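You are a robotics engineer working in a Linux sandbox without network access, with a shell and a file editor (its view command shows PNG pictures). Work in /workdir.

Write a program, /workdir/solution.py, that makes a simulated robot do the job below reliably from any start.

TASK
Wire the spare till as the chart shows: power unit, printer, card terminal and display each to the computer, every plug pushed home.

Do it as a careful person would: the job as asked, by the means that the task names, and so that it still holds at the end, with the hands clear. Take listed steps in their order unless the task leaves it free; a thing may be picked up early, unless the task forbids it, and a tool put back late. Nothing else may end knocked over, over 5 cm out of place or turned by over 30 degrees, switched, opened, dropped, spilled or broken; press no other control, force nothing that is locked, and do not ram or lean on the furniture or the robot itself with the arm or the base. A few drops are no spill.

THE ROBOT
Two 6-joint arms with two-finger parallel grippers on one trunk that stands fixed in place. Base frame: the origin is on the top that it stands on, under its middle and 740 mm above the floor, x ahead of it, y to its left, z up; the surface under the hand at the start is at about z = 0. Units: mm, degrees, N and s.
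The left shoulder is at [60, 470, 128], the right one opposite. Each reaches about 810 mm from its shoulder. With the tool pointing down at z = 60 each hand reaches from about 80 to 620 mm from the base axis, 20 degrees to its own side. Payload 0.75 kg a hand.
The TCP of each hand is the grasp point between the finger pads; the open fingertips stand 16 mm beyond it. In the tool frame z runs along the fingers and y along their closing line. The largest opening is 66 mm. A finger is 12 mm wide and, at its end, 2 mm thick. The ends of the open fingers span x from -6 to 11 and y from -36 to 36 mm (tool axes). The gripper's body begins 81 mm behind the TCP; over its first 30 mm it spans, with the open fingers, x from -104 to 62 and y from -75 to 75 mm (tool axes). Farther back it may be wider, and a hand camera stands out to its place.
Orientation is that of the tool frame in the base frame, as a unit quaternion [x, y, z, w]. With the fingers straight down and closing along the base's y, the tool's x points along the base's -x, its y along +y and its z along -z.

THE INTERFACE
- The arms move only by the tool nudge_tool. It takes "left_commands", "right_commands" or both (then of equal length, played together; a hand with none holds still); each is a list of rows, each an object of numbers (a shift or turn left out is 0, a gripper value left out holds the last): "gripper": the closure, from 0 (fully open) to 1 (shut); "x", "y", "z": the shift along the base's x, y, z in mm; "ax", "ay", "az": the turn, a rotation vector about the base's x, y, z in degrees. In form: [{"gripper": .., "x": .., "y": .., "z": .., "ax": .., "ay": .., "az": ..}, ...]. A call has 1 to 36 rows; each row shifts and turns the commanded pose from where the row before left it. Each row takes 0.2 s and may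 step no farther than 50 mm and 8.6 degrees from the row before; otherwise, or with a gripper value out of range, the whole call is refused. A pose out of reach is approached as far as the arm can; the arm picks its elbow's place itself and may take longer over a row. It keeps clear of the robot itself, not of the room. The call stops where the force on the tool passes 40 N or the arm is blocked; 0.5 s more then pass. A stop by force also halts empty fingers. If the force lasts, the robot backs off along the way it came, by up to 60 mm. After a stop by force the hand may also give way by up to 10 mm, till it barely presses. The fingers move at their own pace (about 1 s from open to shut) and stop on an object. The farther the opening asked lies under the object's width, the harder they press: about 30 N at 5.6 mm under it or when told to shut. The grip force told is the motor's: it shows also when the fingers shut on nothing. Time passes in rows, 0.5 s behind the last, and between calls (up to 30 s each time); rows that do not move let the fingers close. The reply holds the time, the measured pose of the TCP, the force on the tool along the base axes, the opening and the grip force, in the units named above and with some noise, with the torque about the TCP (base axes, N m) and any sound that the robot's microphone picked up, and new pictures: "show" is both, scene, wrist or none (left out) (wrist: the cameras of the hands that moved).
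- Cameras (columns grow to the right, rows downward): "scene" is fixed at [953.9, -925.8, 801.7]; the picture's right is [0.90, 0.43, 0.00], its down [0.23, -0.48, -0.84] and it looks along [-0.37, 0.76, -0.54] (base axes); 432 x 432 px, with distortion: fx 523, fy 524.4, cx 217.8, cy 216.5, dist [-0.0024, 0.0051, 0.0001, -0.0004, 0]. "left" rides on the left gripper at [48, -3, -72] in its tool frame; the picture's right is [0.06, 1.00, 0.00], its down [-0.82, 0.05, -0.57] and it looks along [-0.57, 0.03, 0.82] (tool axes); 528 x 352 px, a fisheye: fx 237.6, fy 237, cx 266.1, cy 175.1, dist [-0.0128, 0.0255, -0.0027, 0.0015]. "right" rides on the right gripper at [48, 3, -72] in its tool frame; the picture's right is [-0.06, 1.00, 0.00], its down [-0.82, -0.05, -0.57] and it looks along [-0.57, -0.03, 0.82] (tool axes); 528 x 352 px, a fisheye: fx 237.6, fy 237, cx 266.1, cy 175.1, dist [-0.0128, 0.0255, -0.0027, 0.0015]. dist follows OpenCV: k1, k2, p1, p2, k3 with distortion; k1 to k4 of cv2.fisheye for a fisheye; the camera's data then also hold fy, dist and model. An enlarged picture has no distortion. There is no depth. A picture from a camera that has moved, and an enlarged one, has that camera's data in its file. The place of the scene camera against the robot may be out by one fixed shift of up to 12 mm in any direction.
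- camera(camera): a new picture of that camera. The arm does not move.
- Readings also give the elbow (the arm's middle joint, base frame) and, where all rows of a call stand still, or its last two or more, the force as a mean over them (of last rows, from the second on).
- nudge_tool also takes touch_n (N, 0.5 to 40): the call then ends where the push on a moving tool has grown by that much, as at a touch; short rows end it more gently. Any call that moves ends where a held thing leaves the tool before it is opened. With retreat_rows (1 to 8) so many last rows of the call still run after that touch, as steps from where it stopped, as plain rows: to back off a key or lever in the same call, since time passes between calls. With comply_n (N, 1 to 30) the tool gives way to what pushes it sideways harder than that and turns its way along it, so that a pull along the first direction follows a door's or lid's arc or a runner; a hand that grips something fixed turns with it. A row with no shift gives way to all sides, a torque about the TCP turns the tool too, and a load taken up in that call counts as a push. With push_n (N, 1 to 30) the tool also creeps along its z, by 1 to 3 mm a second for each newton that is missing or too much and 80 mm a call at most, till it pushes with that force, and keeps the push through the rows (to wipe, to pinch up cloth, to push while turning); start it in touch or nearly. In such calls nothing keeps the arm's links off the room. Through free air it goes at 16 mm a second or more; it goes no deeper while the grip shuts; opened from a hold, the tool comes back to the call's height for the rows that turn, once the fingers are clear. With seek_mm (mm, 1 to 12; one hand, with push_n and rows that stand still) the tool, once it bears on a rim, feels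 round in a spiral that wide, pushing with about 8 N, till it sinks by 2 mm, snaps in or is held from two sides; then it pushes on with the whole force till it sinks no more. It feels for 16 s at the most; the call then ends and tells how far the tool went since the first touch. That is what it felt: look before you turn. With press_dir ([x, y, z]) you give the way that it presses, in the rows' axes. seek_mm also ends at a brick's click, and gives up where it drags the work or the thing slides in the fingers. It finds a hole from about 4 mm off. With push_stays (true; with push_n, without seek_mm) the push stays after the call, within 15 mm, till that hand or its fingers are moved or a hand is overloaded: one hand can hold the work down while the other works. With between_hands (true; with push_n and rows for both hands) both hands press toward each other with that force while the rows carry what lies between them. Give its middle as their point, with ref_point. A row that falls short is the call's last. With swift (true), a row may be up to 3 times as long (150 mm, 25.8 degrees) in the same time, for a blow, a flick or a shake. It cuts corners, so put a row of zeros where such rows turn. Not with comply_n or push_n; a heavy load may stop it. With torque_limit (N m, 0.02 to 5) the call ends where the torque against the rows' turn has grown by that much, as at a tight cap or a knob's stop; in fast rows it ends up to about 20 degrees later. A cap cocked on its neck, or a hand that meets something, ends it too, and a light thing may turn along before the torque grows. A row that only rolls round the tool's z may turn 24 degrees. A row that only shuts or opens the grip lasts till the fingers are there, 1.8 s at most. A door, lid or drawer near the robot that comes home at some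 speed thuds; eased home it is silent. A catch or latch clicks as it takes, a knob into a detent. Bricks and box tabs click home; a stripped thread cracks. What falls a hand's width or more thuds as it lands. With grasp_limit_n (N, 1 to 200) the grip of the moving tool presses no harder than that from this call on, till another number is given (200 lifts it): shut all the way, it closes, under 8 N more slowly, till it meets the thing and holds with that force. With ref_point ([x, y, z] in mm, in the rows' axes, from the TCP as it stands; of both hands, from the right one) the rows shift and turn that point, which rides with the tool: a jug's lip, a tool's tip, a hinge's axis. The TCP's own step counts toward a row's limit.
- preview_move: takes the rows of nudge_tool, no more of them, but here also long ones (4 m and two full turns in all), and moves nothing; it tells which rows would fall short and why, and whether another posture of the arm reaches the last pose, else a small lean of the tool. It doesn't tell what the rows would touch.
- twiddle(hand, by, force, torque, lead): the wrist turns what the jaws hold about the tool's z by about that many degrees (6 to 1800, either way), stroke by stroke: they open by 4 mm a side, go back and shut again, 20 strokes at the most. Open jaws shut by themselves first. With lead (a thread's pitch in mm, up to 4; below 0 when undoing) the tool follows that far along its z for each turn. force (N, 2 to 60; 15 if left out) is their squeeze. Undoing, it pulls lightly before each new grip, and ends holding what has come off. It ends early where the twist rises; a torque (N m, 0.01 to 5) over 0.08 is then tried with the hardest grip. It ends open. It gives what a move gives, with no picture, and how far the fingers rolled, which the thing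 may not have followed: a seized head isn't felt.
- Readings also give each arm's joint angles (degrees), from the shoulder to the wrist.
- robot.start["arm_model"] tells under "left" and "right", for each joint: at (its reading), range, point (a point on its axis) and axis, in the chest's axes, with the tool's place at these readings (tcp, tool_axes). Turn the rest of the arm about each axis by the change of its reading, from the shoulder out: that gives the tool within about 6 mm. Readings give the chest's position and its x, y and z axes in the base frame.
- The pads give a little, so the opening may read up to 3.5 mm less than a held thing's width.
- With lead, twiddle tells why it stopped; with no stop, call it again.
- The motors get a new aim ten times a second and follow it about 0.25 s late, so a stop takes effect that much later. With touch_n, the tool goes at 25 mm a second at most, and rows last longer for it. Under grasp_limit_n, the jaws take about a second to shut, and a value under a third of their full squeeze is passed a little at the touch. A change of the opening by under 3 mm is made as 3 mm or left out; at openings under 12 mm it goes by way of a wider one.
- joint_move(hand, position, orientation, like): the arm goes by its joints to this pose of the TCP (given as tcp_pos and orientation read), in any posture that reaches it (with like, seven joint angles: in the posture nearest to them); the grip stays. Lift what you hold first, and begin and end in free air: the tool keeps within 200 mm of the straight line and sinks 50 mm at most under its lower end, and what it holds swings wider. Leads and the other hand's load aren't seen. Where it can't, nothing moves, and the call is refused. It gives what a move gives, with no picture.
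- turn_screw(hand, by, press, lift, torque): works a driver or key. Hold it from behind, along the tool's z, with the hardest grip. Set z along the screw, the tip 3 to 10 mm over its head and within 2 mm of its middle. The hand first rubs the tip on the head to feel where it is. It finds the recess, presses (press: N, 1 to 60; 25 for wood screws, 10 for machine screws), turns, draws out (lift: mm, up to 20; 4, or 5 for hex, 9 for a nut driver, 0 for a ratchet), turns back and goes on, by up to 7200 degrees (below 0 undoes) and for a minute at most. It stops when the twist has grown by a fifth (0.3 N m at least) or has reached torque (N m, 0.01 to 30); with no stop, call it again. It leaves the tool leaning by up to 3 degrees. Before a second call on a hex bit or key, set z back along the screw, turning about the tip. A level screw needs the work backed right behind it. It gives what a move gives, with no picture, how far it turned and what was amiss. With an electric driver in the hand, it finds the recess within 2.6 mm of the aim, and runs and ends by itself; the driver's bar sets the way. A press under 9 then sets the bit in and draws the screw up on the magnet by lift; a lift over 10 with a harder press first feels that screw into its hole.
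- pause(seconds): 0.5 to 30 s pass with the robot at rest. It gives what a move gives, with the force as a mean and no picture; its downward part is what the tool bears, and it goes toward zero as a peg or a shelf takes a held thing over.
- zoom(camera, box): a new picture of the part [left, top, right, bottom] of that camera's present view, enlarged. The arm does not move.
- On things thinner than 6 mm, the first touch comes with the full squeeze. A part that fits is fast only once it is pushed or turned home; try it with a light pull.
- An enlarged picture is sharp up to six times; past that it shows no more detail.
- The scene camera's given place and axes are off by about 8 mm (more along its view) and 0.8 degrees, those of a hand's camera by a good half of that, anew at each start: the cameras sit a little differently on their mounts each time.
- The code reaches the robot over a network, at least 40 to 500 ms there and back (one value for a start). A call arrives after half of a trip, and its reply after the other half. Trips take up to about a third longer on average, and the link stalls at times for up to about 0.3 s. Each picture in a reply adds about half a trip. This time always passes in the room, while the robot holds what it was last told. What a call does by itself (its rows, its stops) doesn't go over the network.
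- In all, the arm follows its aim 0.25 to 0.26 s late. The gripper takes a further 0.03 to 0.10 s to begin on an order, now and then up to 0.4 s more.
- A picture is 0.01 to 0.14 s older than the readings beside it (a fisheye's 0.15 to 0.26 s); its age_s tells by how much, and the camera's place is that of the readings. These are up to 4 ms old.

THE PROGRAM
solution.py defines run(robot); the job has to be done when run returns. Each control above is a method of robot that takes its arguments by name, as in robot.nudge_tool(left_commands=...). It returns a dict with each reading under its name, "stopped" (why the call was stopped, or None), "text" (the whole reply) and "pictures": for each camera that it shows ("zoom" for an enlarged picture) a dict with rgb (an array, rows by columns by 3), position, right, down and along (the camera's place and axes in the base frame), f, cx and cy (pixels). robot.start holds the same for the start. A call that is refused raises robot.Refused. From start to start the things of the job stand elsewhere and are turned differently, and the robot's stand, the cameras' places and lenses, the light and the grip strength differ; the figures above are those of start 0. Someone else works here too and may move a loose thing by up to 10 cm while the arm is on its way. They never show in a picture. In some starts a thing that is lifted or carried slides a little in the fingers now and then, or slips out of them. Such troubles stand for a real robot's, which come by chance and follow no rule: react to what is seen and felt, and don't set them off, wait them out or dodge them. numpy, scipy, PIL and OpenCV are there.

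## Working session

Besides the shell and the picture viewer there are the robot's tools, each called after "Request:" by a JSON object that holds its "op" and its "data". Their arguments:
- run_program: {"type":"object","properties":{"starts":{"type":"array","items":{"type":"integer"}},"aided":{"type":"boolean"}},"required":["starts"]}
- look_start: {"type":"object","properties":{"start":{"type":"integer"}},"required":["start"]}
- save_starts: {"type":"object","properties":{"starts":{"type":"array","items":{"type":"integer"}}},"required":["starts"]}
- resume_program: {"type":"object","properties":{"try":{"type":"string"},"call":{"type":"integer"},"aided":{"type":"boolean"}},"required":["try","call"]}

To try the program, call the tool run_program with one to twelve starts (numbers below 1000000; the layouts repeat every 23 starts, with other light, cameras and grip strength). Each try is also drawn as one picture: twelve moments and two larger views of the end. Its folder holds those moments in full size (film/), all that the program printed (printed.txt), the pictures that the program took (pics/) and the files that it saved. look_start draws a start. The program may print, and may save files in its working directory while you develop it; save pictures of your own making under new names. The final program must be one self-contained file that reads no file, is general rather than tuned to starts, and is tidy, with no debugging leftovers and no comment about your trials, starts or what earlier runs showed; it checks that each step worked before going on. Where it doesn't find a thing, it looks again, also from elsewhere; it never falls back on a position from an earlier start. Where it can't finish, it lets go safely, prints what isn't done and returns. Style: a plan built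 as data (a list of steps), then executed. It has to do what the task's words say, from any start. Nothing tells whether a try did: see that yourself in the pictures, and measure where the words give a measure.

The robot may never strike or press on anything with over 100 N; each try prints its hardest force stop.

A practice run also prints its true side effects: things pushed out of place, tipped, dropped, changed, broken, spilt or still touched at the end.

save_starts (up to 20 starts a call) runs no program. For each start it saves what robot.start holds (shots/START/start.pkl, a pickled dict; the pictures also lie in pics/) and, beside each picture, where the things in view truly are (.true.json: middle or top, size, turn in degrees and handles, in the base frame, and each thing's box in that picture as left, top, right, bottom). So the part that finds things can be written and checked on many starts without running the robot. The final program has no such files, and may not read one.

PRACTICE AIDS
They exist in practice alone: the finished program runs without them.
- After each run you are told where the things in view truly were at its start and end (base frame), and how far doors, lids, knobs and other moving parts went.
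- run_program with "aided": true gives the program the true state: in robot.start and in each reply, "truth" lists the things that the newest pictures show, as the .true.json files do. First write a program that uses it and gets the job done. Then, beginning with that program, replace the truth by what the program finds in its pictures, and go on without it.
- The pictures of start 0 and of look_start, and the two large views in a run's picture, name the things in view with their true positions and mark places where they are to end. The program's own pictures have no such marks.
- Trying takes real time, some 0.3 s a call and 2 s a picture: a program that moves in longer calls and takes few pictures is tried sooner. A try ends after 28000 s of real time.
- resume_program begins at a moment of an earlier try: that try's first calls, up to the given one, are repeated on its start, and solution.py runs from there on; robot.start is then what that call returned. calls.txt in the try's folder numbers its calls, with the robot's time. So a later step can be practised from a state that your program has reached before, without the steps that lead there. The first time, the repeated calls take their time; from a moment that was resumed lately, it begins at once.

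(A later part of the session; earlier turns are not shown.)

```bash
cd /workdir/dev; cat src/f_job.py
```

```text
# -------------------------------------------------------------------------------------------- skills

CHART_ASIDE = flat(122, 0, 0, 0)  # between the shoulders, where it leaves both arms the most room
CARRY_Z = 82.0  # a held plug passes over those that are plugged in
FIRM_PUSH = 30.0  # N
LOOSE_HOLD, KNOWN_HOLD = (5, 1, 4, 1, 8, 1), (3, .5, 2, .5, 6, .5)  # how far a plug may sit off in the fingers


class Insertion:
    """Guides a held plug into its socket."""

    def __init__(self, bench, arm, socket, hold):
        self.rig, self.bench, self.arm, self.socket, self.colour = bench.rig, bench, arm, socket, socket.colour
        self.hold, self.pose = hold, bench.socket_pose(socket)
        self.tilt = best_entry(bench, arm, socket, hold)[1]

    @property
    def feasible(self):
        return best_entry(self.bench, self.arm, self.socket, self.hold)[0] < 4

    @property
    def tip(self):
        return inverse(self.hold) @ tip_of(self.colour)

    @property
    def place(self):
        """Where the tip is, in the socket's frame."""
        return (inverse(self.pose) @ self.arm.pose @ self.tip)[:3, 3]

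    def tool(self, depth, y=0.0, z=0.0, pitch=0.0):
        """The tool's pose for a place of the tip, pitched further where the arm would fall short."""
        tools = self.pose @ shift(depth, y, z) @ turn(Y, pitch + np.arange(0, 15, 0.25)) @ self.tilt @ inverse(self.tip)
        return tools[np.minimum(self.arm.reach_room(tools), 1.5).argmax()]

    def see_socket(self, search, spread):
        arm = self.arm
        view = self.rig.hand_view(arm, arm.box_round(apply(self.pose, [0, 0, 10]), 26 + search))
        view.hidden |= view.cover([apply(arm.pose @ inverse(self.hold), corners) for corners in
                                   (CORNERS * BODY[self.colour], plug_solids(self.colour)[2][0])], 5)
        pose, share = fit_socket(view, self.colour, self.pose, search, np.repeat([spread, spread / 30], 3))
        if share > 0.45:
            self.pose = pose
            self.bench.note(arm, view, apply(pose, [0, 0, LABEL_UP]), self.socket)
        return share > 0.45

    def sight(self):
        """Comes nearer in steps, looking at the plug and the socket. Tells whether the socket was made out."""
        seen = 0
        for depth in (-23, -16, -10):
            self.rig.glide(self.arm, self.tool(depth), 5)
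            if depth < -15:
                self.hold = see_hold(self.rig, self.arm, self.colour, self.hold, KNOWN_HOLD)
                if not self.feasible:
                    return False
            seen += self.see_socket(*((12, 8), (4, 3), (3, 2))[seen])
        return seen > 1

    def line_up(self, offset):
        for depth in (-6, -3, -1, -9, -6, -3, -1, -9, -5, -2):
            self.rig.glide(self.arm, self.tool(depth, *offset), 5)
            DBG("near", self.place)
            if self.place[0] > -4.5 and np.abs(self.place[1:] - offset).max() < 0.6:
                return

    def enter(self, offset):
        """Feels for the opening with a light push. Tells whether the tip went in."""
        self.line_up(offset)
        self.drag = self.arm.force
        for force in (0, 3, 6, 9):
            stopped = self.rig.press(self.arm, self.tool(3, *offset), self.tip, force * self.pose[:3, X], 2 if force else 5)
            DBG("enter", force, self.place)
            if stopped or self.place[0] > 3:
                break
        return self.place[0] > 2.2

    def push_home(self, pitch):
        """Pushes ever harder, keeping the plug level and at last rocking it. Tells whether it snapped home."""
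        rig, arm, inward = self.rig, self.arm, self.pose[:3, X]
        force, trim, level, rocking = 8.0, np.zeros(3), self.place[2], cycle((-2.5, 0, 2.5, 0))
        for _ in range(16):
            depth, y, z = self.place
            if rig.heard("snap") or not 1 < depth < TIP[self.colour][0] + 7 or abs(z - level) > 8:
                break
            dip = np.clip(2 * (z - level), -5, 5)
            goal = self.tool(depth + 1.5, y, z, pitch - dip + (next(rocking) if force > 18 else 0))
            stopped = rig.press(arm, goal, self.tip, force * inward + trim)
            DBG("push", force, untwist(inverse(self.pose) @ arm.pose @ self.tip), (self.drag - arm.force) @ self.pose[:3, :3], rig.sounds)
            trim = np.clip(trim + 0.5 * np.clip(force * inward - (self.drag - arm.force), -6, 6), -8, 8)
            if stopped:
                force, trim = 14.0, np.zeros(3)
            elif self.place[0] < depth + 1.2:
                force = min(force + (4 if force < 18 else 2.5), FIRM_PUSH)
        rig.press(arm, arm.pose, self.tip, np.zeros(3))
        return rig.heard("snap")

    def withdraw(self):
        """Draws out a plug that has not snapped. Tells whether it came out under a light pull."""
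        for force in (0, 4, 8, 12):
            if self.place[0] > 1:
                self.rig.press(self.arm, self.tool(self.place[0] - 3), self.tip, -force * self.pose[:3, X])
        return self.place[0] < 3

    def run(self):
        """Tells whether the plug is home. If it is not, it is still held, outside the socket if it came out."""
        self.rig.sounds, outside = "", True
        for y, z, pitch in ((0, 0, 0), (0, 0, -2), (0, 1, 2), (0, -1, -4), (1, 0, 0), (-1, 0, 4)):
            if outside and not (self.feasible and self.sight()):
                continue
            if (not outside or self.enter((y, z))) and self.push_home(pitch):
                return True
            outside = self.withdraw()
            if outside:
                self.rig.glide(self.arm, self.tool(-20), 4)
                self.rig.fix_aim(self.arm)
        return False


def see_hold(rig, arm, colour, hold, spread):
    """Measures how a plug sits in the fingers. Gives the tool's pose in the plug's frame."""
    view = rig.hand_view(arm, arm.box_round(apply(arm.pose @ inverse(hold), [2, 0, 0]), 30))
    fits = []
    for along, pitch in ((0, 0), (-6, 0), (6, 0), (0, -15), (0, 15), (0, -35), (0, 35)):
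        fits.append(refine_plug(view, colour, arm.pose @ inverse(hold) @ shift(along) @ turn(Y, pitch), spread))
        if fits[-1][1] > 0.7:
            break
    plug, share, _ = max(fits, key=lambda fit: fit[1])
    if share < 0.4 or arm.gap < 8:
        raise Trouble("the plug is not in the fingers")
    return inverse(plug) @ arm.pose


class Fitter:
    """Does the steps of the plan."""

    def __init__(self, robot):
        self.rig = Rig(robot)
        self.bench = Bench(self.rig)
        self.chart_home, self.snags = None, dict.fromkeys(COLOURS, 0)
        self.setbacks, self.dice = 0, np.random.default_rng(0)

    def chance(self, count):
        """Noise for the planners' costs, so that what has failed is tried in another way."""
        return 0.2 * min(self.setbacks, 4) * self.dice.random(count)

    def attempt(self, purpose, skill, arguments, tries):
        """Does a step, and again if it fails. Tells whether it worked."""
        self.setbacks = 0
        for _ in range(tries):
            try:
                skill(self, *arguments)
                return True
            except (Trouble, self.rig.robot.Refused) as trouble:
                print(f"Setback in trying to {purpose}: {trouble}")
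                self.setbacks += 1
                self.let_go()
        return False

    # Getting about

    def travel(self, arm, tool, pace=28, floor=0):
        """Goes up as far as needed, across or round a corner, and down to a pose. The other arm makes way first."""
        for other in self.rig.arms:
            if other is not arm and length(tool[:3, 3] - tool_at(arm.side, arm.rest)[:3, 3]) > 1:
                self.park(other)
        boxes, ends = self.bench.obstacles(), np.array([arm.pose, tool])
        ways = []
        for corner, level in product((0, 1, 2), max(min(ends[:, 2, 3]), floor) + np.r_[0:260:15]):
            up, over = joints_for(arm.side, shift(z=np.maximum(level - ends[:, 2, 3], 0)) @ ends)
            via = (up, np.r_[over[0], up[1:]], np.r_[up[0], over[1:]])[corner]
            room = arm_clearance(boxes, arm.side, np.r_[arm.course(up, via, 12), arm.course(via, over, 12)], arm.gap).min()
            ways.append((min(room, 16) - level / 200 - 6 * (corner > 0), [up, via, over]))
            if room > 16:
                break
        here = arm.joints
        for stop in max(ways, key=lambda way: way[0])[1] + [joints_for(arm.side, tool)]:
            if np.abs(stop - here).max() > 0.3:
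                self.rig.follow({arm: arm.course(arm.joints, stop, pace)}, 0)
            here = stop

    def park(self, *arms):
        for arm in arms or self.rig.arms:
            if np.abs(arm.joints - arm.rest).max() > 12:
                self.travel(arm, tool_at(arm.side, arm.rest), 36, CARRY_Z)
                self.rig.fix_aim(arm)

    def look_at(self, target, arm=None):
        """Takes a hand to a place from which it sees a point, and gives its view."""
        arm = arm or min(self.rig.arms, key=lambda arm: length(target - shoulder(arm.side)))
        beyond_row = abs(self.bench.local(target)[1]) > ROW_HALF
        x, y, z, lean = options(range(-200 if beyond_row else 100, 201, 33), range(-660, 661, 20), (105, 135), (0, -15, -30))
        places = apply(self.bench.row, np.stack([x, y, z], 1))
        sight = target - places
        tools = shift(*places.T) @ pointing_down(bearing(sight), lean)
        joints = joints_for(arm.side, tools)
        cost = (shortfall(arm.reach_room(tools), 15) + shortfall(arm.joint_room(joints) - 4, 8)
                + shortfall(arm_clearance(self.bench.obstacles(), arm.side, joints, FULL_GAP) - 15, 30)
                + np.abs(length(sight[:, :2]) + sight[:, 2] + 3 * lean - 65) / 200 - lean / 150 + self.chance(len(x)))
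        if arm.gap < FULL_GAP - 5:
            self.rig.open([arm], FULL_GAP)
        self.travel(arm, tools[cost.argmin()])
        self.rig.play({arm: [arm.aim]})
        return self.rig.hand_view(arm, WIDE_BOX)

    def release(self, arm):
        self.rig.open([arm], arm.gap + 13)
        self.rig.glide(arm, shift(z=HOVER) @ arm.pose)

    def lay_down(self, arm):
        """Lowers a held plug to the table, or lays a hanging lead along the open table."""
        bench = self.bench
        if arm.gap > 8:
            self.rig.glide(arm, above_table(shift(z=-400) @ arm.pose, arm.gap + 12, 10), 8)
        elif arm.gap > 0.4 and arm.pose[2, 3] > CARRY_Z:
            middle, home = bench.local([shoulder(arm.side) / 10, shoulder(arm.side)])[:, 1]
            points = apply(bench.row @ flat(85, middle, 0, -90 * np.sign(home)), LAYING[:, :3, 3])
            tools = pinching(arm, shift(*points.T), bearing(points - shoulder(arm.side)) - arm.joints[5], 0)
            self.travel(arm, tools[0], 20)
            self.rig.glide(arm, tools, 14)

    def let_go(self):
        """After a setback: lays down whatever a hand holds, and takes the hands away."""
        for arm, _ in product(sorted(self.rig.arms, key=lambda arm: -arm.squeeze), range(3)):
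            try:
                if arm.squeeze > 5:
                    self.lay_down(arm)
                if arm.squeeze > 5 or arm.pose[2, 3] < HOVER:
                    self.release(arm)
                self.park(arm)
            except (Trouble, self.rig.robot.Refused):
                self.rig.open([arm], arm.gap + 13)

    # Finding things

    def wide_views(self):
        """The scene camera's view of the table, then those of both hands as they swing towards its middle."""
        yield self.rig.scene_view(lattice((-80, 680), (-520, 520), (0, 330)))
        for arm in self.rig.arms:
            for waist in (0, -20, -35):
                posture = np.r_[waist * SIDES[arm.side], 12, 70, 0, 98, (waist + 80) * SIDES[arm.side]]
                self.rig.follow({arm: np.linspace(arm.joints, posture, 13)[1:]})
                yield self.rig.hand_view(arm, WIDE_BOX)
            self.rig.follow({arm: np.linspace(arm.joints, arm.rest, 17)[1:]})

    def find_row(self):
        rig, bench = self.rig, self.bench
        for arm in rig.arms:
            rig.fix_aim(arm)
        rig.follow({arm: np.linspace(arm.joints, arm.rest, 17)[1:] for arm in rig.arms})
        scene = None
        for view in self.wide_views():
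            scene = scene or view
            row = find_series({colour: find_labels(view, colour) for colour in COLOURS}, SOCKET_PITCH, 9)[0]
            if row is not None:
                break
        else:
            raise Trouble("the computer's sockets are not in sight")
        bench.row = bench.first_row = row
        bench.note_labels(None, scene)
        self.find_chart(scene)
        bench.hide_devices(scene, 5)
        rays = {c: [bench.scene_ray(plug[:3, 3]) for plug in find_plugs(scene, c, bench.on_table)[:2]] for c in COLOURS}
        for arm in rig.arms:
            self.calibrate_arm(arm, rays)
            scene.pose, scene.hidden[:] = rig.scene_pose, 0
            self.find_chart(scene)

    def calibrate_arm(self, arm, rays):
        """Shows a hand's camera its own fingers, and labels and plugs that the scene camera sees too."""
        rig, bench = self.rig, self.bench
        side = np.sign(bench.local(shoulder(arm.side))[1])
        for target in ([0, 250 * side, 50], [0, 60 * side, 50], [130, 30 * side, 0]):
            view = self.look_at(apply(bench.row, target), arm)
            if target[2] == 0:
                shots = []
                for gap in (13, 36, FULL_GAP):
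                    rig.open([arm], gap)
                    shots.append((rig.hand_view(arm, FINGER_BOX), arm.gap))
                arm.mount = fit_mount(arm.mount, shots)
                view = rig.hand_view(arm, WIDE_BOX)
            bench.note_labels(arm, view)
            bench.hide_devices(view, 8)
            for colour in COLOURS:
                for plug, ray in product(find_plugs(view, colour, bench.on_table), rays[colour]):
                    if length(np.cross(apply(inverse(rig.scene_pose), plug[:3, 3]), ray)) < 12:
                        bench.note(arm, view, fit_plug(view, colour, plug, (8, 8, 8, 2, 2, 5))[0][:3, 3], ray)
            bench.calibrate()

    def find_devices(self):
        """Looks along the row for the devices whose labels have not been seen yet."""
        bench = self.bench
        for y in (-290, 290, -190, 190):
            if len(bench.along) < 2 * len(COLOURS):
                target = apply(bench.row, [0, y, SOCKET_Z + LABEL_UP])
                arm = min(self.rig.arms, key=lambda arm: length(target - shoulder(arm.side)))
                bench.note_labels(arm, self.look_at(target, arm))
        for colour in COLOURS:
            bench.sockets(colour)

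    def find_chart(self, view=None):
        if view is None:
            self.park()
            view = self.rig.scene_view(apply(self.bench.chart, lattice((-140, 140), (-330, 330), (290, 330))))
        chart, members = find_series({colour: find_tags(view, colour) for colour in COLOURS}, TAG_PITCH, 12)
        if len(members) >= 3:
< truncated lines 305-363 >
...oom(joints_for(arm.side, tools)), 12)
                + shortfall(wrists - 60, 80)).max(0) + np.abs(y - 160) / 200 + np.abs(lean - 30) / 200
        return grips[cost.argmin()]

    def carry_chart(self, goal):
        """Lifts the chart a little with both hands and stands it at the goal."""
        rig, bench, start = self.rig, self.bench, self.bench.chart
        grips = {arm: self.chart_grip(arm, (start, goal)) for arm in rig.arms}

        def swing(postures):
            rig.follow({arm: np.linspace(arm.joints, posture, 15)[1:] for arm, posture in postures.items()})

        def to_height(z, rows):
            rig.follow({arm: joints_for(arm.side, shift(z=np.linspace(0, z + grip[2, 3] - arm.pose[2, 3], rows)) @ arm.pose)
                        for arm, grip in grips.items()})

        def move(a, b, pace):
            step = step_between(a, b)
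            t = np.linspace(0, 1, int(max(length(step[:3]), 3 * abs(step[5])) / pace) + 2)[1:]
            places = shift(*np.outer(step[:3], t)) @ a @ turn(Z, step[5] * t)
            rig.follow({arm: joints_for(arm.side, places @ grip) for arm, grip in grips.items()})

        clear, lifted = shift(z=50), shift(z=16)
        rig.open(rig.arms, FULL_GAP)
        above = {arm: joints_for(arm.side, clear @ start @ grip) for arm, grip in grips.items()}
        swing({arm: np.r_[arm.rest[0], joints[1:]] for arm, joints in above.items()})
        swing(above)
        try:
            move(clear @ start, start, 8)
            rig.open(rig.arms, 0)
            if min(arm.gap for arm in rig.arms) < 0.8:
                raise Trouble("the chart is not between the fingers")
            move(start, lifted @ start, 4)
            move(lifted @ start, lifted @ goal, 10)
            bench.chart = goal
        finally:
            for z, rows in ((0, 6), (50, 6)):
                with suppress(Trouble):
                    to_height(z, rows)
                rig.open(rig.arms, FULL_GAP)
            swing({arm: np.r_[arm.rest[0], arm.joints[1:]] for arm in rig.arms})
            swing({arm: arm.rest for arm in rig.arms})
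        self.find_chart()
        if length(apply(bench.chart, [[0, -100, 0], [0, 100, 0]]) - apply(goal, [[0, -100, 0], [0, 100, 0]])).max() > 25:
            raise Trouble("the chart does not stand where it was put")

    # Whole leads

    def see_cord(self, colour, pinch):
        """Finds the piece to be pinched with the hand's camera. Gives how far off it is, and how high it lies."""
        bench, arm = self.bench, pinch.arm
        view = self.rig.hand_view(arm, arm.box_round(pinch.spot, 65))
        bench.hide_devices(view, 12)
        off_cord = cv2.distanceTransform(1 - view.coloured(colour), cv2.DIST_L2, 5) / view.scale_at(pinch.spot)
        likeness = np.where(view.hidden, 0.3, np.maximum(1 - off_cord / 6, 0) ** 2).astype(np.float32)
        piece = bench.cords[colour][length(bench.cords[colour] - pinch.spot) < 45][::2]
        slant = self.rig.scene_pose[:3, 3] - pinch.spot
        guesses = lattice(range(-16, 17, 2), range(-16, 17, 2), range(0, 43, 3))
        shifts = guesses * [1, 1, 0] + guesses[:, 2:] * slant / slant[2]
        match = sample(likeness, view.project(piece + shifts[:, None]), 0.3).mean(1)
        best = (match - (length(guesses[:, :2]) / 40) ** 2 - guesses[:, 2] / 300).argmax()
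        DBG("cord", shifts[best], match[best])
        if match[best] < 0.45:
            raise Trouble("the cord is not where it was seen")
        return shifts[best]

    def pinch_cord(self, colour, pinch):
        rig, arm = self.rig, pinch.arm
        rig.open([arm], PINCH_GAP)
        self.travel(arm, pinch.lift[1], floor=CARRY_Z)
        rig.play({arm: [arm.aim]}, 0)
        x, y, height = self.see_cord(colour, pinch)
        on_table, level = shift(x, y) @ above_table(pinch.lift[0], 4, 0), height - 7
        for _ in range(3):
            for above, pace in ((22, 10), (13, 5), (7, 5)):
                rig.glide(arm, shift(z=max(level, 0) + above) @ on_table, pace)
            rig.sink(arm, on_table[2, 3] + (level if level > 2 else -14), on_table[2, 3])
            rig.open([arm], 0)
            DBG("pinched", arm.gap, (arm.pose - on_table)[:3, 3], arm.force)
            if 0.6 < arm.gap < 5:
                return
            level = height + 3 if arm.gap >= 5 else level - 9
            rig.open([arm], PINCH_GAP)
        raise Trouble("the fingers did not get the cord alone")

    def haul(self, colour, haul):
        """Lifts a lead by its bend, so that its plugs hang free, and lays it down."""
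        rig, arm = self.rig, haul.pinch.arm
        self.pinch_cord(colour, haul.pinch)
        rig.glide(arm, haul.pinch.lift[1:], 18, 2)
        rig.glide(arm, haul.swing, 20, 4)
        if haul.lay is not None:
            self.bench.laid[colour] = apply(haul.lay, SLACK_LEAD)
        rig.glide(arm, haul.laying, 14)
        slipped = arm.gap < 0.4
        self.release(arm)
        if slipped:
            raise Trouble("the cord has slipped out of the fingers")

    def tug(self, colour, anchor):
        """Draws the part of a lead that is farthest from a point onto open table."""
        cord = np.r_[self.bench.cords[colour], [anchor]]
        tug = cheapest(Hauler(self.bench, colour, self.chance).tugs(cord[length(cord - anchor).argmax()]))
        if tug is None:
            raise Trouble("the lead is out of sight or out of reach")
        self.haul(colour, tug)

    def move_lead(self, colour, goal_costs):
        """Hauls a lead, with one hand or with both in turn, to where a cost is least."""
        bench, relay_cost = self.bench, 0.6
        for _ in range(5):
            self.find_lead(colour, lambda: bench.bend(colour) is not None or bench.overhangs(colour))
            bend, haul = bench.bend(colour, 15), None
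            if bend is not None and not bench.overhangs(colour):
                haul = cheapest(Hauler(bench, colour, self.chance).hauls(bend, goal_costs, relay_cost))
            if haul is None:
                self.tug(colour, [*bench.plugs, bench.row][0][:3, 3])
                continue
            self.haul(colour, haul)
            if haul.final:
                return
            relay_cost *= 3
        raise Trouble("the lead does not get there")

    def clear_away(self, colour):
        """Takes a lead beyond the end of the row where its device stands, to a place of its own."""
        bench = self.bench
        side = np.sign(sum(map(bench.along.get, bench.sockets(colour))))

        def costs(lays):
            points = apply(lays, SLACK_LEAD[::3])
            x, y, _ = np.moveaxis(bench.local(points), -1, 0)
            short = ROW_HALF + np.interp(x, (20, 80), (70, 0)) - side * y
            cost = (np.maximum(short, 0) / 40 + np.hypot(2 * (x - 110), y) / 1000).mean(1)
            cost += np.maximum(x - TABLE_FRONT + 40, np.abs(y) - TABLE_HALF + 60).max(1).clip(0) / 100
            cost += 0.3 * (1 + side * lays[:, :3, X] @ bench.row[:3, Y])  # best with the plugs towards the middle
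            points = points[cost < 3]
            cost[cost < 3] += (3 * nearness(bench.clutter(colour), points, 50) + 0.3 * ~bench.in_sight(points)).mean(1)
            return cost

        self.move_lead(colour, costs)

    def lay_out(self, colour):
        self.move_lead(colour, lambda lays: Router(self.bench, colour, self.chance).lay_costs(lays))

    # Plugs

    def gripping_as_seen(self, arm, colour, plug, grip):
        """The tool's pose for a grip. It follows a plug that a twist in its cord rolls, as far as there is room."""
        table = apply(plug, CORNERS * BODY[colour])[:, 2].min()
        roll = np.degrees(np.arcsin(plug[2, Y]))
        lying = flat(*plug[:2, 3], apply(plug, [grip.along, 0, 0])[2] - table, yaw_of(plug))
        tools = shift(z=table) @ gripping(colour, lying @ turn(X, np.linspace(roll * (abs(roll) > 6), 0, 6)), grip)
        joints = joints_for(arm.side, tools)
        room = np.min([arm.reach_room(tools), arm.joint_room(joints),
                       arm_clearance(self.bench.obstacles(), arm.side, joints, arm.gap)], 0)
        return tools[np.minimum(room, 3).argmax()]

    def pick(self, arm, colour, plug, grip):
        """Takes a plug off the table, guided by the hand's camera. Gives the tool's pose in the plug's frame."""
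        rig, bench = self.rig, self.bench
        rig.open([arm], jaw_gap(colour, grip))
        self.travel(arm, shift(z=HOVER) @ gripping(colour, plug, grip), floor=CARRY_Z)
        rig.play({arm: [arm.aim]}, 0)
        view = rig.hand_view(arm, arm.box_round(plug[:3, 3], 65))
        bench.hide_devices(view, 12)
        near = find_plugs(view, colour, lambda points: length(points - plug[:3, 3]) < 35)
        seen = min(near, key=lambda found: length(step_between(plug, found)), default=plug)
        seen, share, _ = refine_plug(view, colour, seen, (5, 5, 5, 4, 4, 4))
        if share < 0.4 or length(step_between(plug, seen)[[0, 1, 5]]) > 28:
            raise Trouble("the plug is not where it was seen")
        bench.note(arm, view, seen[:3, 3], bench.scene_ray(plug[:3, 3]))

        rig.glide(arm, shift(z=15) @ self.gripping_as_seen(arm, colour, seen, grip))
        view = rig.hand_view(arm, arm.box_round(seen[:3, 3], 36))
        seen, share, _ = refine_plug(view, colour, seen, (4, 4, 4, 3, 3, 3))
        if share < 0.4:
            raise Trouble("the plug is not between the fingers")
        rig.settle(arm, self.gripping_as_seen(arm, colour, seen, grip), PAD, (1, 1.5, 1, 3, 2, 3))
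        if seen[2, X] < -0.08:  # its springy cord lifts its rear, so it is pressed flat in a light grip
            rig.open([arm], 2 * BODY[colour][1] - 2)
            rig.sink(arm, arm.pose[2, 3] - 10, arm.pose[2, 3])
            DBG("flattened", arm.gap, arm.squeeze, arm.pose)
        rig.open([arm], 0)
        if abs(arm.gap + 1.3 - 2 * BODY[colour][1]) > 1.6:
            raise Trouble(f"the jaws shut to {arm.gap} mm, which is not the plug's width")
        if bench.clutter(colour).query((seen @ tip_of(colour))[:2, 3])[0] < 12:
            rig.glide(arm, shift(*-20 * seen[:2, X], 6) @ arm.pose)  # out from under another cord
        rig.glide(arm, shift(z=HOVER) @ arm.pose)
        return see_hold(rig, arm, colour, hold_of(colour, grip), LOOSE_HOLD)

    def put_down(self, arm, tool):
        self.travel(arm, shift(z=HOVER) @ tool, 16, CARRY_Z)
        self.rig.glide(arm, shift(z=1) @ tool, 8)
        self.release(arm)

    def plug_in(self, arm, socket, hold):
        """Tells whether the plug went home. If it did not, it is still held."""
        insertion = Insertion(self.bench, arm, socket, hold)
        if not insertion.feasible:
            return False
        self.travel(arm, shift(z=15) @ insertion.tool(-24), 16, CARRY_Z)
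        if insertion.run():
            self.bench.filled.add(socket)
        elif insertion.place[0] < 0:
            return False
        self.release(arm)
        if socket not in self.bench.filled:
            raise Trouble("the plug sticks in its socket without having snapped home")
        return True

    def rearrange(self, colour):
        seated = [self.bench.seated_pose(socket) for socket in self.bench.filled if socket.colour == colour]
        if seated:
            self.tug(colour, seated[0][:3, 3])
        else:
            self.lay_out(colour)

    def connect(self, colour):
        """Plugs a lead in. The more often its plugs have been shifted in vain, the more awkward a grip will do."""
        bench, detour = self.bench, 0.6
        if self.setbacks > 1 and bench.loose(colour):
            self.rearrange(colour)
        while bench.loose(colour):
            if detour > 2.5:
                raise Trouble("a plug does not come to lie so that it can be plugged in")
            found = self.find_lead(colour, lambda: len(bench.plugs) == bench.loose(colour))
            router = Router(bench, colour, self.chance)
            move = router.next_move(detour) if found else None
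            detour += 0.45
            if move is None:
                self.rearrange(colour)
                continue
            arm, socket, plug, grip, spots = move
            hold = self.pick(arm, colour, plug, grip)
            if not spots and self.plug_in(arm, socket, hold):
                detour = 0.6
            else:
                hold = hold if spots else see_hold(self.rig, arm, colour, hold, LOOSE_HOLD)
                self.put_down(arm, router.set_down(arm, hold, arm.joints[5], *spots or router.spots(socket))[1])

    def inspect(self):
        """Sees that each plug is still in its socket, with a hand's camera where the scene camera does not show it."""
        bench = self.bench
        self.park()
        scene = bench.table_view()
        for socket in sorted(bench.filled):
            place = bench.seated_pose(socket)[:3, 3]
            if not bench.shows_plug(scene, socket) and not bench.shows_plug(self.look_at(place), socket):
                bench.filled.remove(socket)


# ---------------------------------------------------------------------------------------------- plan

Step = namedtuple("Step", "purpose skill arguments tries")

SURVEY = [Step("find the computer", Fitter.find_row, (), 2),
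          Step("stand the chart clear of the arms", Fitter.set_chart_aside, (), 3),
          Step("find the other devices", Fitter.find_devices, (), 3),
          Step("see how the leads lie", Fitter.find_snags, (), 2)]


def wiring_plan(snags, cramped):
    """Leads that would later be handed over a plugged one are cleared away first, the freer of two before the other."""
    near, far = (sorted(pair, key=snags.get) for pair in (("blue", "red"), ("green", "yellow")))
    cleared, near = (far + near[:1], near[::-1]) if cramped else (far, near)
    plan = [Step(f"clear the {colour} lead away", Fitter.clear_away, (colour,), 4) for colour in cleared]
    for colour in near + ["yellow", "green"]:
        plan += [Step(f"lay the {colour} lead before its sockets", Fitter.lay_out, (colour,), 4),
                 Step(f"connect the {DEVICES[colour]}", Fitter.connect, (colour,), 5)]
    plan += [Step("inspect the plugs", Fitter.inspect, (), 2)]
    plan += [Step(f"finish connecting the {DEVICES[colour]}", Fitter.connect, (colour,), 3) for colour in COLOURS]
    return plan + [Step("put the chart back", Fitter.put_chart_back, (), 4), Step("clear the hands", Fitter.park, (), 2)]


def execute(fitter, plan):
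    """Does the steps in turn. Tells whether the job can go on, which needs the computer to have been found."""
    for step in plan:
        if not fitter.attempt(*step):
            print(f"Not done: {step.purpose}")
        if fitter.bench.row is None:
            return False
    return True


def run(robot):
    fitter = Fitter(robot)
    if execute(fitter, SURVEY):
        execute(fitter, wiring_plan(fitter.snags, fitter.bench.cramped))
    for colour in COLOURS:
        if fitter.bench.loose(colour):
            print(f"Not done: the {DEVICES[colour]} is not connected")
```

```bash
cd /workdir/dev; sed -n 300,366p src/f_job.py; cat src/c_rig.py
```

```text
        if view is None:
            self.park()
            view = self.rig.scene_view(apply(self.bench.chart, lattice((-140, 140), (-330, 330), (290, 330))))
        chart, members = find_series({colour: find_tags(view, colour) for colour in COLOURS}, TAG_PITCH, 12)
        if len(members) >= 3:
            self.bench.chart = chart @ shift(-3)

    def find_lead(self, colour, found):
        """Looks with the scene camera, then with the hands. Tells whether enough of a lead has been found."""
        bench = self.bench
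        self.park()
        bench.calibrate()
        bench.forget_leads()
        bench.note_leads(bench.table_view(), colour, np.inf)
        known = np.r_[bench.cords[colour], bench.laid.get(colour, [apply(bench.row, [120, 0, 0])])]
        middle = known.mean(0)
        first = known[length(known - middle).argmax()]
        targets = [first, known[length(known - first).argmax()], middle]
        sweep = apply(bench.row, lattice([120], range(-500, 501, 200), [0]))
        for count, target in enumerate([*targets, *sweep[np.argsort(length(sweep - middle))]]):
            if found() or count >= len(targets) and len(bench.cords[colour]) > 500:
                break
            bench.note_leads(self.look_at(target), colour, HAND_SIGHT)
        return found()

    def find_snags(self):
        """Sees which leads lie under others, or are wound round them."""
        self.park()
        view = self.bench.table_view()
        for colour in COLOURS:
            self.bench.forget_leads()
            self.bench.note_leads(view, colour, np.inf)
            self.snags[colour] = self.bench.snag(view, colour)
        DBG("snags", self.snags)

    # The chart

    def set_chart_aside(self):
        bench = self.bench
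        if bench.chart is None:
            return
        self.find_chart()
        middle = apply(bench.row, [25, 0, 0])[0]
        rooms = [[arm_clearance([(chart, np.array([8, CHART_HALF, CHART_TOP]))], side,
                                joints_for(side, shift(middle, -20 * sign, 50) @ pointing_down(0)), 0)
                  for side, sign in SIDES.items()] for chart in (bench.chart, CHART_ASIDE)]
        if min(rooms[0]) < min(10, *rooms[1]):
            if self.chart_home is None:
                self.chart_home = bench.chart
            self.carry_chart(CHART_ASIDE)

    def put_chart_back(self):
        if self.chart_home is not None:
            self.find_chart()
            self.carry_chart(self.chart_home)

    def chart_grip(self, arm, places):
        """A grip on the chart's top edge that the arm reaches at all these places."""
        y, lean = options(range(110, 191, 20), range(0, 66, 5))
        sign = SIDES[arm.side]
        grips = shift(0, sign * y, CHART_TOP - 8 - lean / 6) @ pointing_down(-90 * sign, -lean)
        tools = np.array([shift(z=z) @ place @ grips for place in places for z in (0, 50)])
        wrists = length(wrist_of(arm.side, tools)[..., :2])
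        cost = (shortfall(arm.reach_room(tools), 30) + shortfall(arm.joint_room(joints_for(arm.side, tools)), 12)
                + shortfall(wrists - 60, 80)).max(0) + np.abs(y - 160) / 200 + np.abs(lean - 30) / 200
        return grips[cost.argmin()]

# --------------------------------------------------------------------------------------------- arms

FULL_GAP = 66.0
STIFFNESS = np.array([72, 400, 300, 50, 130, 12])  # of the joints, in N m a radian
WAIST_TORQUE = 8.5  # N m
LAG_SPREAD = np.array([.1, .5, .2, .15, .15, .1])
AIM_SCATTER = np.array([.45, .45, .45, .05, .05, .05])  # what a call adds to the aim by chance
FINGER_BOX, WIDE_BOX = [146, 20, 386, 260], [116, 10, 416, 290]


class Arm:
    """An arm's readings, its aim, and what has been learnt of its errors."""

    def __init__(self, side, start):
        self.side = side
        self.offsets = np.zeros(6)  # true less read joint angles
        self.lag = np.array([[-.2, .5, -.3, -.3, -.3, -.2], [.2, 2.1, .7, .3, .3, .2]])  # after rising, after falling
        self.doubt = np.diag(np.r_[LAG_SPREAD, LAG_SPREAD, np.zeros(6)] ** 2)  # covariance of the lags and the aim
        self.read(start)
        self.set_aim(self.reading, 8)
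        self.lens = start["pictures"][side]
        self.gains = white_gains(self.lens["rgb"])
        self.mount = inverse(self.pose) @ camera_pose(self.lens)
        self.rest = np.array([45 * SIDES[side], -12, 95, 0, 95, 0.0])

    def set_aim(self, aim, doubt):
        self.aim = aim
        self.doubt[12:], self.doubt[:, 12:] = 0, 0
        self.doubt[12:, 12:] = np.diag((doubt * AIM_SCATTER) ** 2)

    def read(self, reply):
        told = frame(Rotation.from_quat(reply[self.side + "_orientation"]), reply[self.side + "_tcp_pos"])
        joints = np.delete(reply[self.side + "_joint angles"], 2) * JOINT_SIGNS[self.side]
        J = jacobian(self.side, joints)
        self.reading = joints + np.linalg.solve(J.T @ J + 2 * np.eye(6), J.T @ step_between(tool_at(self.side, joints), told))
        self.gap, self.squeeze = reply[self.side + "_grip_width"], reply[self.side + "_finger_force"]
        self.force = np.array(reply[self.side + "_ft_force"])

    @property
    def joints(self):
        return self.reading + self.offsets

    @property
    def pose(self):
        return tool_at(self.side, self.joints)

    def joint_room(self, joints):
        """Degrees left to the nearest joint limit, or to a wrist that is too straight."""
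        read = joints - self.offsets
        return np.minimum(np.minimum(read - JOINT_LOW, JOINT_HIGH - read).min(-1), joints[..., 4] - 15)

    def reach_room(self, tool):
        return FULL_REACH - length(wrist_of(self.side, tool))

    def course(self, start, end, pace):
        """Joint angles, row by row, that swing the fingers round the shoulder from one posture to another."""
        a, b = tool_at(self.side, [start, end])[:, :3, 3] - shoulder(self.side)
        rows = int(np.ceil(max(length(b - a) / pace, np.abs(end - start).max() / min(7.5, pace), 1)))
        t = np.linspace(0, 1, rows + 1)[1:, None]
        joints = start + t * (end - start)
        a, b = (np.array([length(p[:2]), np.arctan2(p[1], p[0]), p[2]]) for p in (a, b))
        radius, angle, z = (a + t * (b - a)).T
        tools = tool_at(self.side, joints)
        tools[:, :3, 3] = shoulder(self.side) + np.stack([radius * np.cos(angle), radius * np.sin(angle), z], 1)
        return joints + wrap(joints_for(self.side, tools) - joints)

    def aims_for(self, course):
        """Aims that make up for each joint's lag, and the way each joint moves last."""
        here, way, aims = self.reading, np.zeros(6), []
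        for goal in course - self.offsets:
            moving = np.abs(goal - here) > 0.04
            way = np.where(moving, np.sign(goal - here), way)
            here = np.where(moving, goal, here)
            aims.append(goal - (self.lag[0] * (1 + way) + self.lag[1] * (1 - way)) / 2)
        return np.array(aims), way

    def learn(self, way, moved):
        """A Kalman filter for the lags and the aim, fed by the joints that slid to rest."""
        change = np.diag((LAG_SPREAD * min(0.05 + np.abs(moved).max() / 40, 1)) ** 2)
        self.doubt[:12, :12] += np.kron([[1, 0.6], [0.6, 1]], change)
        H = np.c_[np.diag(way > 0), np.diag(way < 0), np.linalg.pinv(jacobian(self.side, self.aim))][way != 0]
        surprise = (self.reading - self.aim)[way != 0] - H[:, :12] @ self.lag.ravel()
        gain = self.doubt @ H.T @ inverse(H @ self.doubt @ H.T + 0.05 ** 2 * np.eye(len(H)))
        self.doubt -= gain @ H @ self.doubt
        self.lag += (gain[:12] @ surprise).reshape(2, 6)
        self.aim = self.aim + np.linalg.pinv(jacobian(self.side, self.aim)) @ gain[12:] @ surprise

    def box_round(self, point, radius):
        """The part of the hand camera's fisheye picture that shows a ball."""
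        local = apply(inverse(self.pose @ self.mount), point)
        off_axis = np.arctan2(length(local[:2]), local[2])
        middle = unit(local[:2]) * off_axis * self.lens["f"] + [self.lens["cx"], self.lens["cy"]]
        half = int(np.clip(self.lens["f"] * np.arctan2(radius, length(local)), 45, 140))
        u, v = np.clip(middle, half, np.array(np.shape(self.lens["rgb"])[1::-1]) - half).astype(int).tolist()
        return [u - half, v - half, u + half, v + half]


class Rig:
    """Moves the arms and takes the pictures."""

    def __init__(self, robot):
        self.robot = robot
        self.arms = [Arm(side, robot.start) for side in SIDES]
        self.scene = robot.start["pictures"]["scene"]
        self.scene_pose, self.scene_gains = camera_pose(self.scene), white_gains(self.scene["rgb"])
        self.sounds = ""

    def call(self, control, **arguments):
        reply = getattr(self.robot, control)(**arguments)
        for arm in self.arms:
            arm.read(reply)
        self.sounds += str(reply.get("heard", ""))
        return reply

    def heard(self, sound):
        return sound in self.sounds

    def fix_aim(self, arm):
        """Rows only shift the aim, and it strays, so it is set outright now and then. Needs free air."""
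        aim = arm.reading - arm.lag.mean(0)
        tool = tool_at(arm.side, aim)
        try:
            reply = self.call("joint_move", hand=arm.side, position=tool[:3, 3].tolist(),
                              orientation=Rotation.from_matrix(tool[:3, :3]).as_quat().tolist(),
                              like=np.insert(aim * JOINT_SIGNS[arm.side], 2, 0).tolist())
        except self.robot.Refused:
            return
        arm.set_aim(*((arm.reading, 8) if reply["stopped"] else (aim, 1)))

    def play(self, aims, still=1):
        """Plays equally many joint aims for each arm as rows. Tells why it stopped, if it did."""
        rows = {arm: [] for arm in aims}
        for goals in zip(*aims.values()):
            goals = np.clip(goals, JOINT_LOW + 0.3, JOINT_HIGH - 0.3)
            steps = np.array([step_between(*tool_at(arm.side, [arm.aim, goal])) for arm, goal in zip(aims, goals)])
            turned = np.abs(goals - [arm.aim for arm in aims]).max()
            parts = int(max(length(steps[:, :3]).max() / 45, length(steps[:, 3:]).max() / 8.2, turned / 3 - 4)) + 1
            for arm, goal in zip(aims, goals):
                tools = tool_at(arm.side, np.linspace(arm.aim, goal, parts + 1))
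                rows[arm] += [dict(zip(("x", "y", "z", "ax", "ay", "az"), step_between(A, B).tolist()))
                              for A, B in zip(tools, tools[1:])]
                arm.aim = goal
        rows = {arm.side + "_commands": its + [{"x": 0}] * still for arm, its in rows.items()}
        for first in range(0, max(map(len, rows.values())), 36):
            stopped = self.call("nudge_tool", **{name: its[first:first + 36] for name, its in rows.items()})["stopped"]
            for arm in aims:
                arm.doubt[12:, 12:] += np.diag(AIM_SCATTER ** 2)
            if stopped:
                for arm in aims:
                    arm.set_aim(arm.reading, 8)
                return stopped
        return None

    def follow(self, courses, still=1):
        """Moves arms along courses of true joint angles through free air, and learns their lag."""
        before = {arm: arm.reading for arm in courses}
        planned = {arm: arm.aims_for(np.asarray(course)) for arm, course in courses.items()}
        stopped = self.play({arm: aims for arm, (aims, _) in planned.items()}, still)
        if stopped:
            raise Trouble(stopped)
        for arm, (_, way) in planned.items():
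            if np.abs(arm.reading - arm.aim).max() > 12:
                raise Trouble("the arm is kept off its course")
            moved = arm.reading - before[arm]
            telling = (np.abs(moved) > 0.06) & ((way == 0) | (len(courses[arm]) == 1))
            arm.learn(np.where(telling, np.sign(moved), way), moved)

    def glide(self, arm, tools, pace=10, still=1):
        """Moves through free air to a pose, or through several."""
        stops = [arm.joints, *joints_for(arm.side, tools).reshape(-1, 6)]
        self.follow({arm: np.concatenate([arm.course(a, b, pace) for a, b in zip(stops, stops[1:])])}, still)

    def settle(self, arm, tool, point, tolerance):
        """Brings a frame on the tool within a tolerance along and about its axes, sparing the sticky shoulder."""
        self.glide(arm, tool, 5)
        goal = tool @ point
        weigh = np.kron(np.eye(2), goal[:3, :3].T) / np.array(tolerance)[:, None]
        for _ in range(4):
            miss = weigh @ step_between(arm.pose @ point, goal)
            if np.abs(miss).max() < 1:
                return
            J = weigh @ jacobian(arm.side, arm.joints, point)
            for reluctance in (1e6, 1.0):
                step = np.linalg.solve(J.T @ J + np.diag([0.1, reluctance, 0.1, 0.1, 0.1, 0.1]), J.T @ miss)
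                if np.abs(miss - J @ step).max() < 0.8:
                    break
            self.follow({arm: [arm.joints + step]})

    def press(self, arm, tool, point, force, rows=2):
        """Aims at a pose, and so far beyond that the soft joints exert a force at a frame on the tool.

        The arm counts as blocked when its waist lags too far, so the other joints take over from there.
        """
        joints = joints_for(arm.side, tool)
        levers = np.degrees(jacobian(arm.side, joints, point)[:3].T) / 1000
        excess = levers[0] @ force - np.clip(levers[0] @ force, -WAIST_TORQUE, WAIST_TORQUE)
        if excess:
            sideways = (tool @ point)[:3, Y]
            force = force - sideways * np.clip(excess / (levers[0] @ sideways), -12, 12)
        aim = arm.aims_for(joints[None])[0][0] + np.degrees(levers @ force / STIFFNESS)
        return self.play({arm: np.linspace(arm.aim, aim, rows + 1)[1:]}, 0)

    def sink(self, arm, bottom, floor):
        """Lets a tool that is on its way down go on to a height, or until it rests lightly on the floor.

        Sticky joints hold a stretched arm back even in the air, so only a greater lag tells of a touch.
        """
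        give = np.interp(stretch(arm.side, arm.pose), (300, 600), (4, 12))
        down = joints_for(arm.side, shift(z=-1) @ arm.pose) - joints_for(arm.side, arm.pose)
        aimed = height = arm.pose[2, 3]
        while height > bottom + 1.5:
            step = min(give / 2, height - bottom)
            self.play({arm: [arm.aim + step * down]})
            aimed, height = aimed - step, arm.pose[2, 3]
            if height - aimed > give + max(height - floor, 0):
                self.play({arm: [arm.aim - (height - aimed - give / 2) * down]}, 0)
                return

    def open(self, arms, gap):
        closure = float(np.clip(1 - gap / FULL_GAP, 0, 1))
        if self.call("nudge_tool", **{arm.side + "_commands": [{"gripper": closure}] for arm in arms})["stopped"]:
            for arm in arms:
                arm.set_aim(arm.reading, 8)

    def hand_view(self, arm, box):
        view = View(self.robot.zoom(camera=arm.side, box=box)["pictures"]["zoom"], arm.gains, arm.pose @ arm.mount)
        rings = apply(arm.pose, finger_rings(arm.gap))
        view.hidden = view.cover([np.r_[a, b] for finger in rings for a, b in zip(finger, finger[1:])], 2)
        return view

    def in_scene(self, points):
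        local = apply(inverse(self.scene_pose), points)
        return (np.abs(local[..., :2]) * self.scene["f"] < local[..., 2:] * (len(self.scene["rgb"]) / 2 - 6)).all(-1)

    def scene_view(self, zone):
        """The scene camera's view of a convex zone, put together from enlarged pictures."""
        rows, columns = np.shape(self.scene["rgb"])[:2]
        whole = View({"rgb": np.zeros((4 * rows, 4 * columns, 3)), **{k: 4 * self.scene[k] for k in ("f", "cx", "cy")}},
                     1, self.scene_pose)
        wanted = whole.cover([zone])[::4, ::4]
        whole.hidden[:] = 1
        for i, j in product(range(4), repeat=2):
            box = [j * columns // 4, i * rows // 4, (j + 1) * columns // 4, (i + 1) * rows // 4]
            if wanted[box[1]:box[3], box[0]:box[2]].mean() < 0.01:
                continue
            tile = View(self.robot.zoom(camera="scene", box=box)["pictures"]["zoom"], self.scene_gains, whole.pose)
            ratio = tile.focal / whole.focal
            corners = (np.array([[0, 0], tile.img.shape[1::-1]]) - tile.centre) / ratio + whole.centre
            (left, top), (right, bottom) = np.clip(corners + [[0], [1.5]], 0, [4 * columns, 4 * rows]).astype(int)
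            uv = np.stack(np.meshgrid(range(left, right), range(top, bottom)), -1)
            whole.img[top:bottom, left:right] = cv2.remap(
                tile.img, ((uv - whole.centre) * ratio + tile.centre).astype(np.float32), None, cv2.INTER_LINEAR,
                borderMode=cv2.BORDER_REPLICATE)
            whole.hidden[top:bottom, left:right] = 0
        return whole
```

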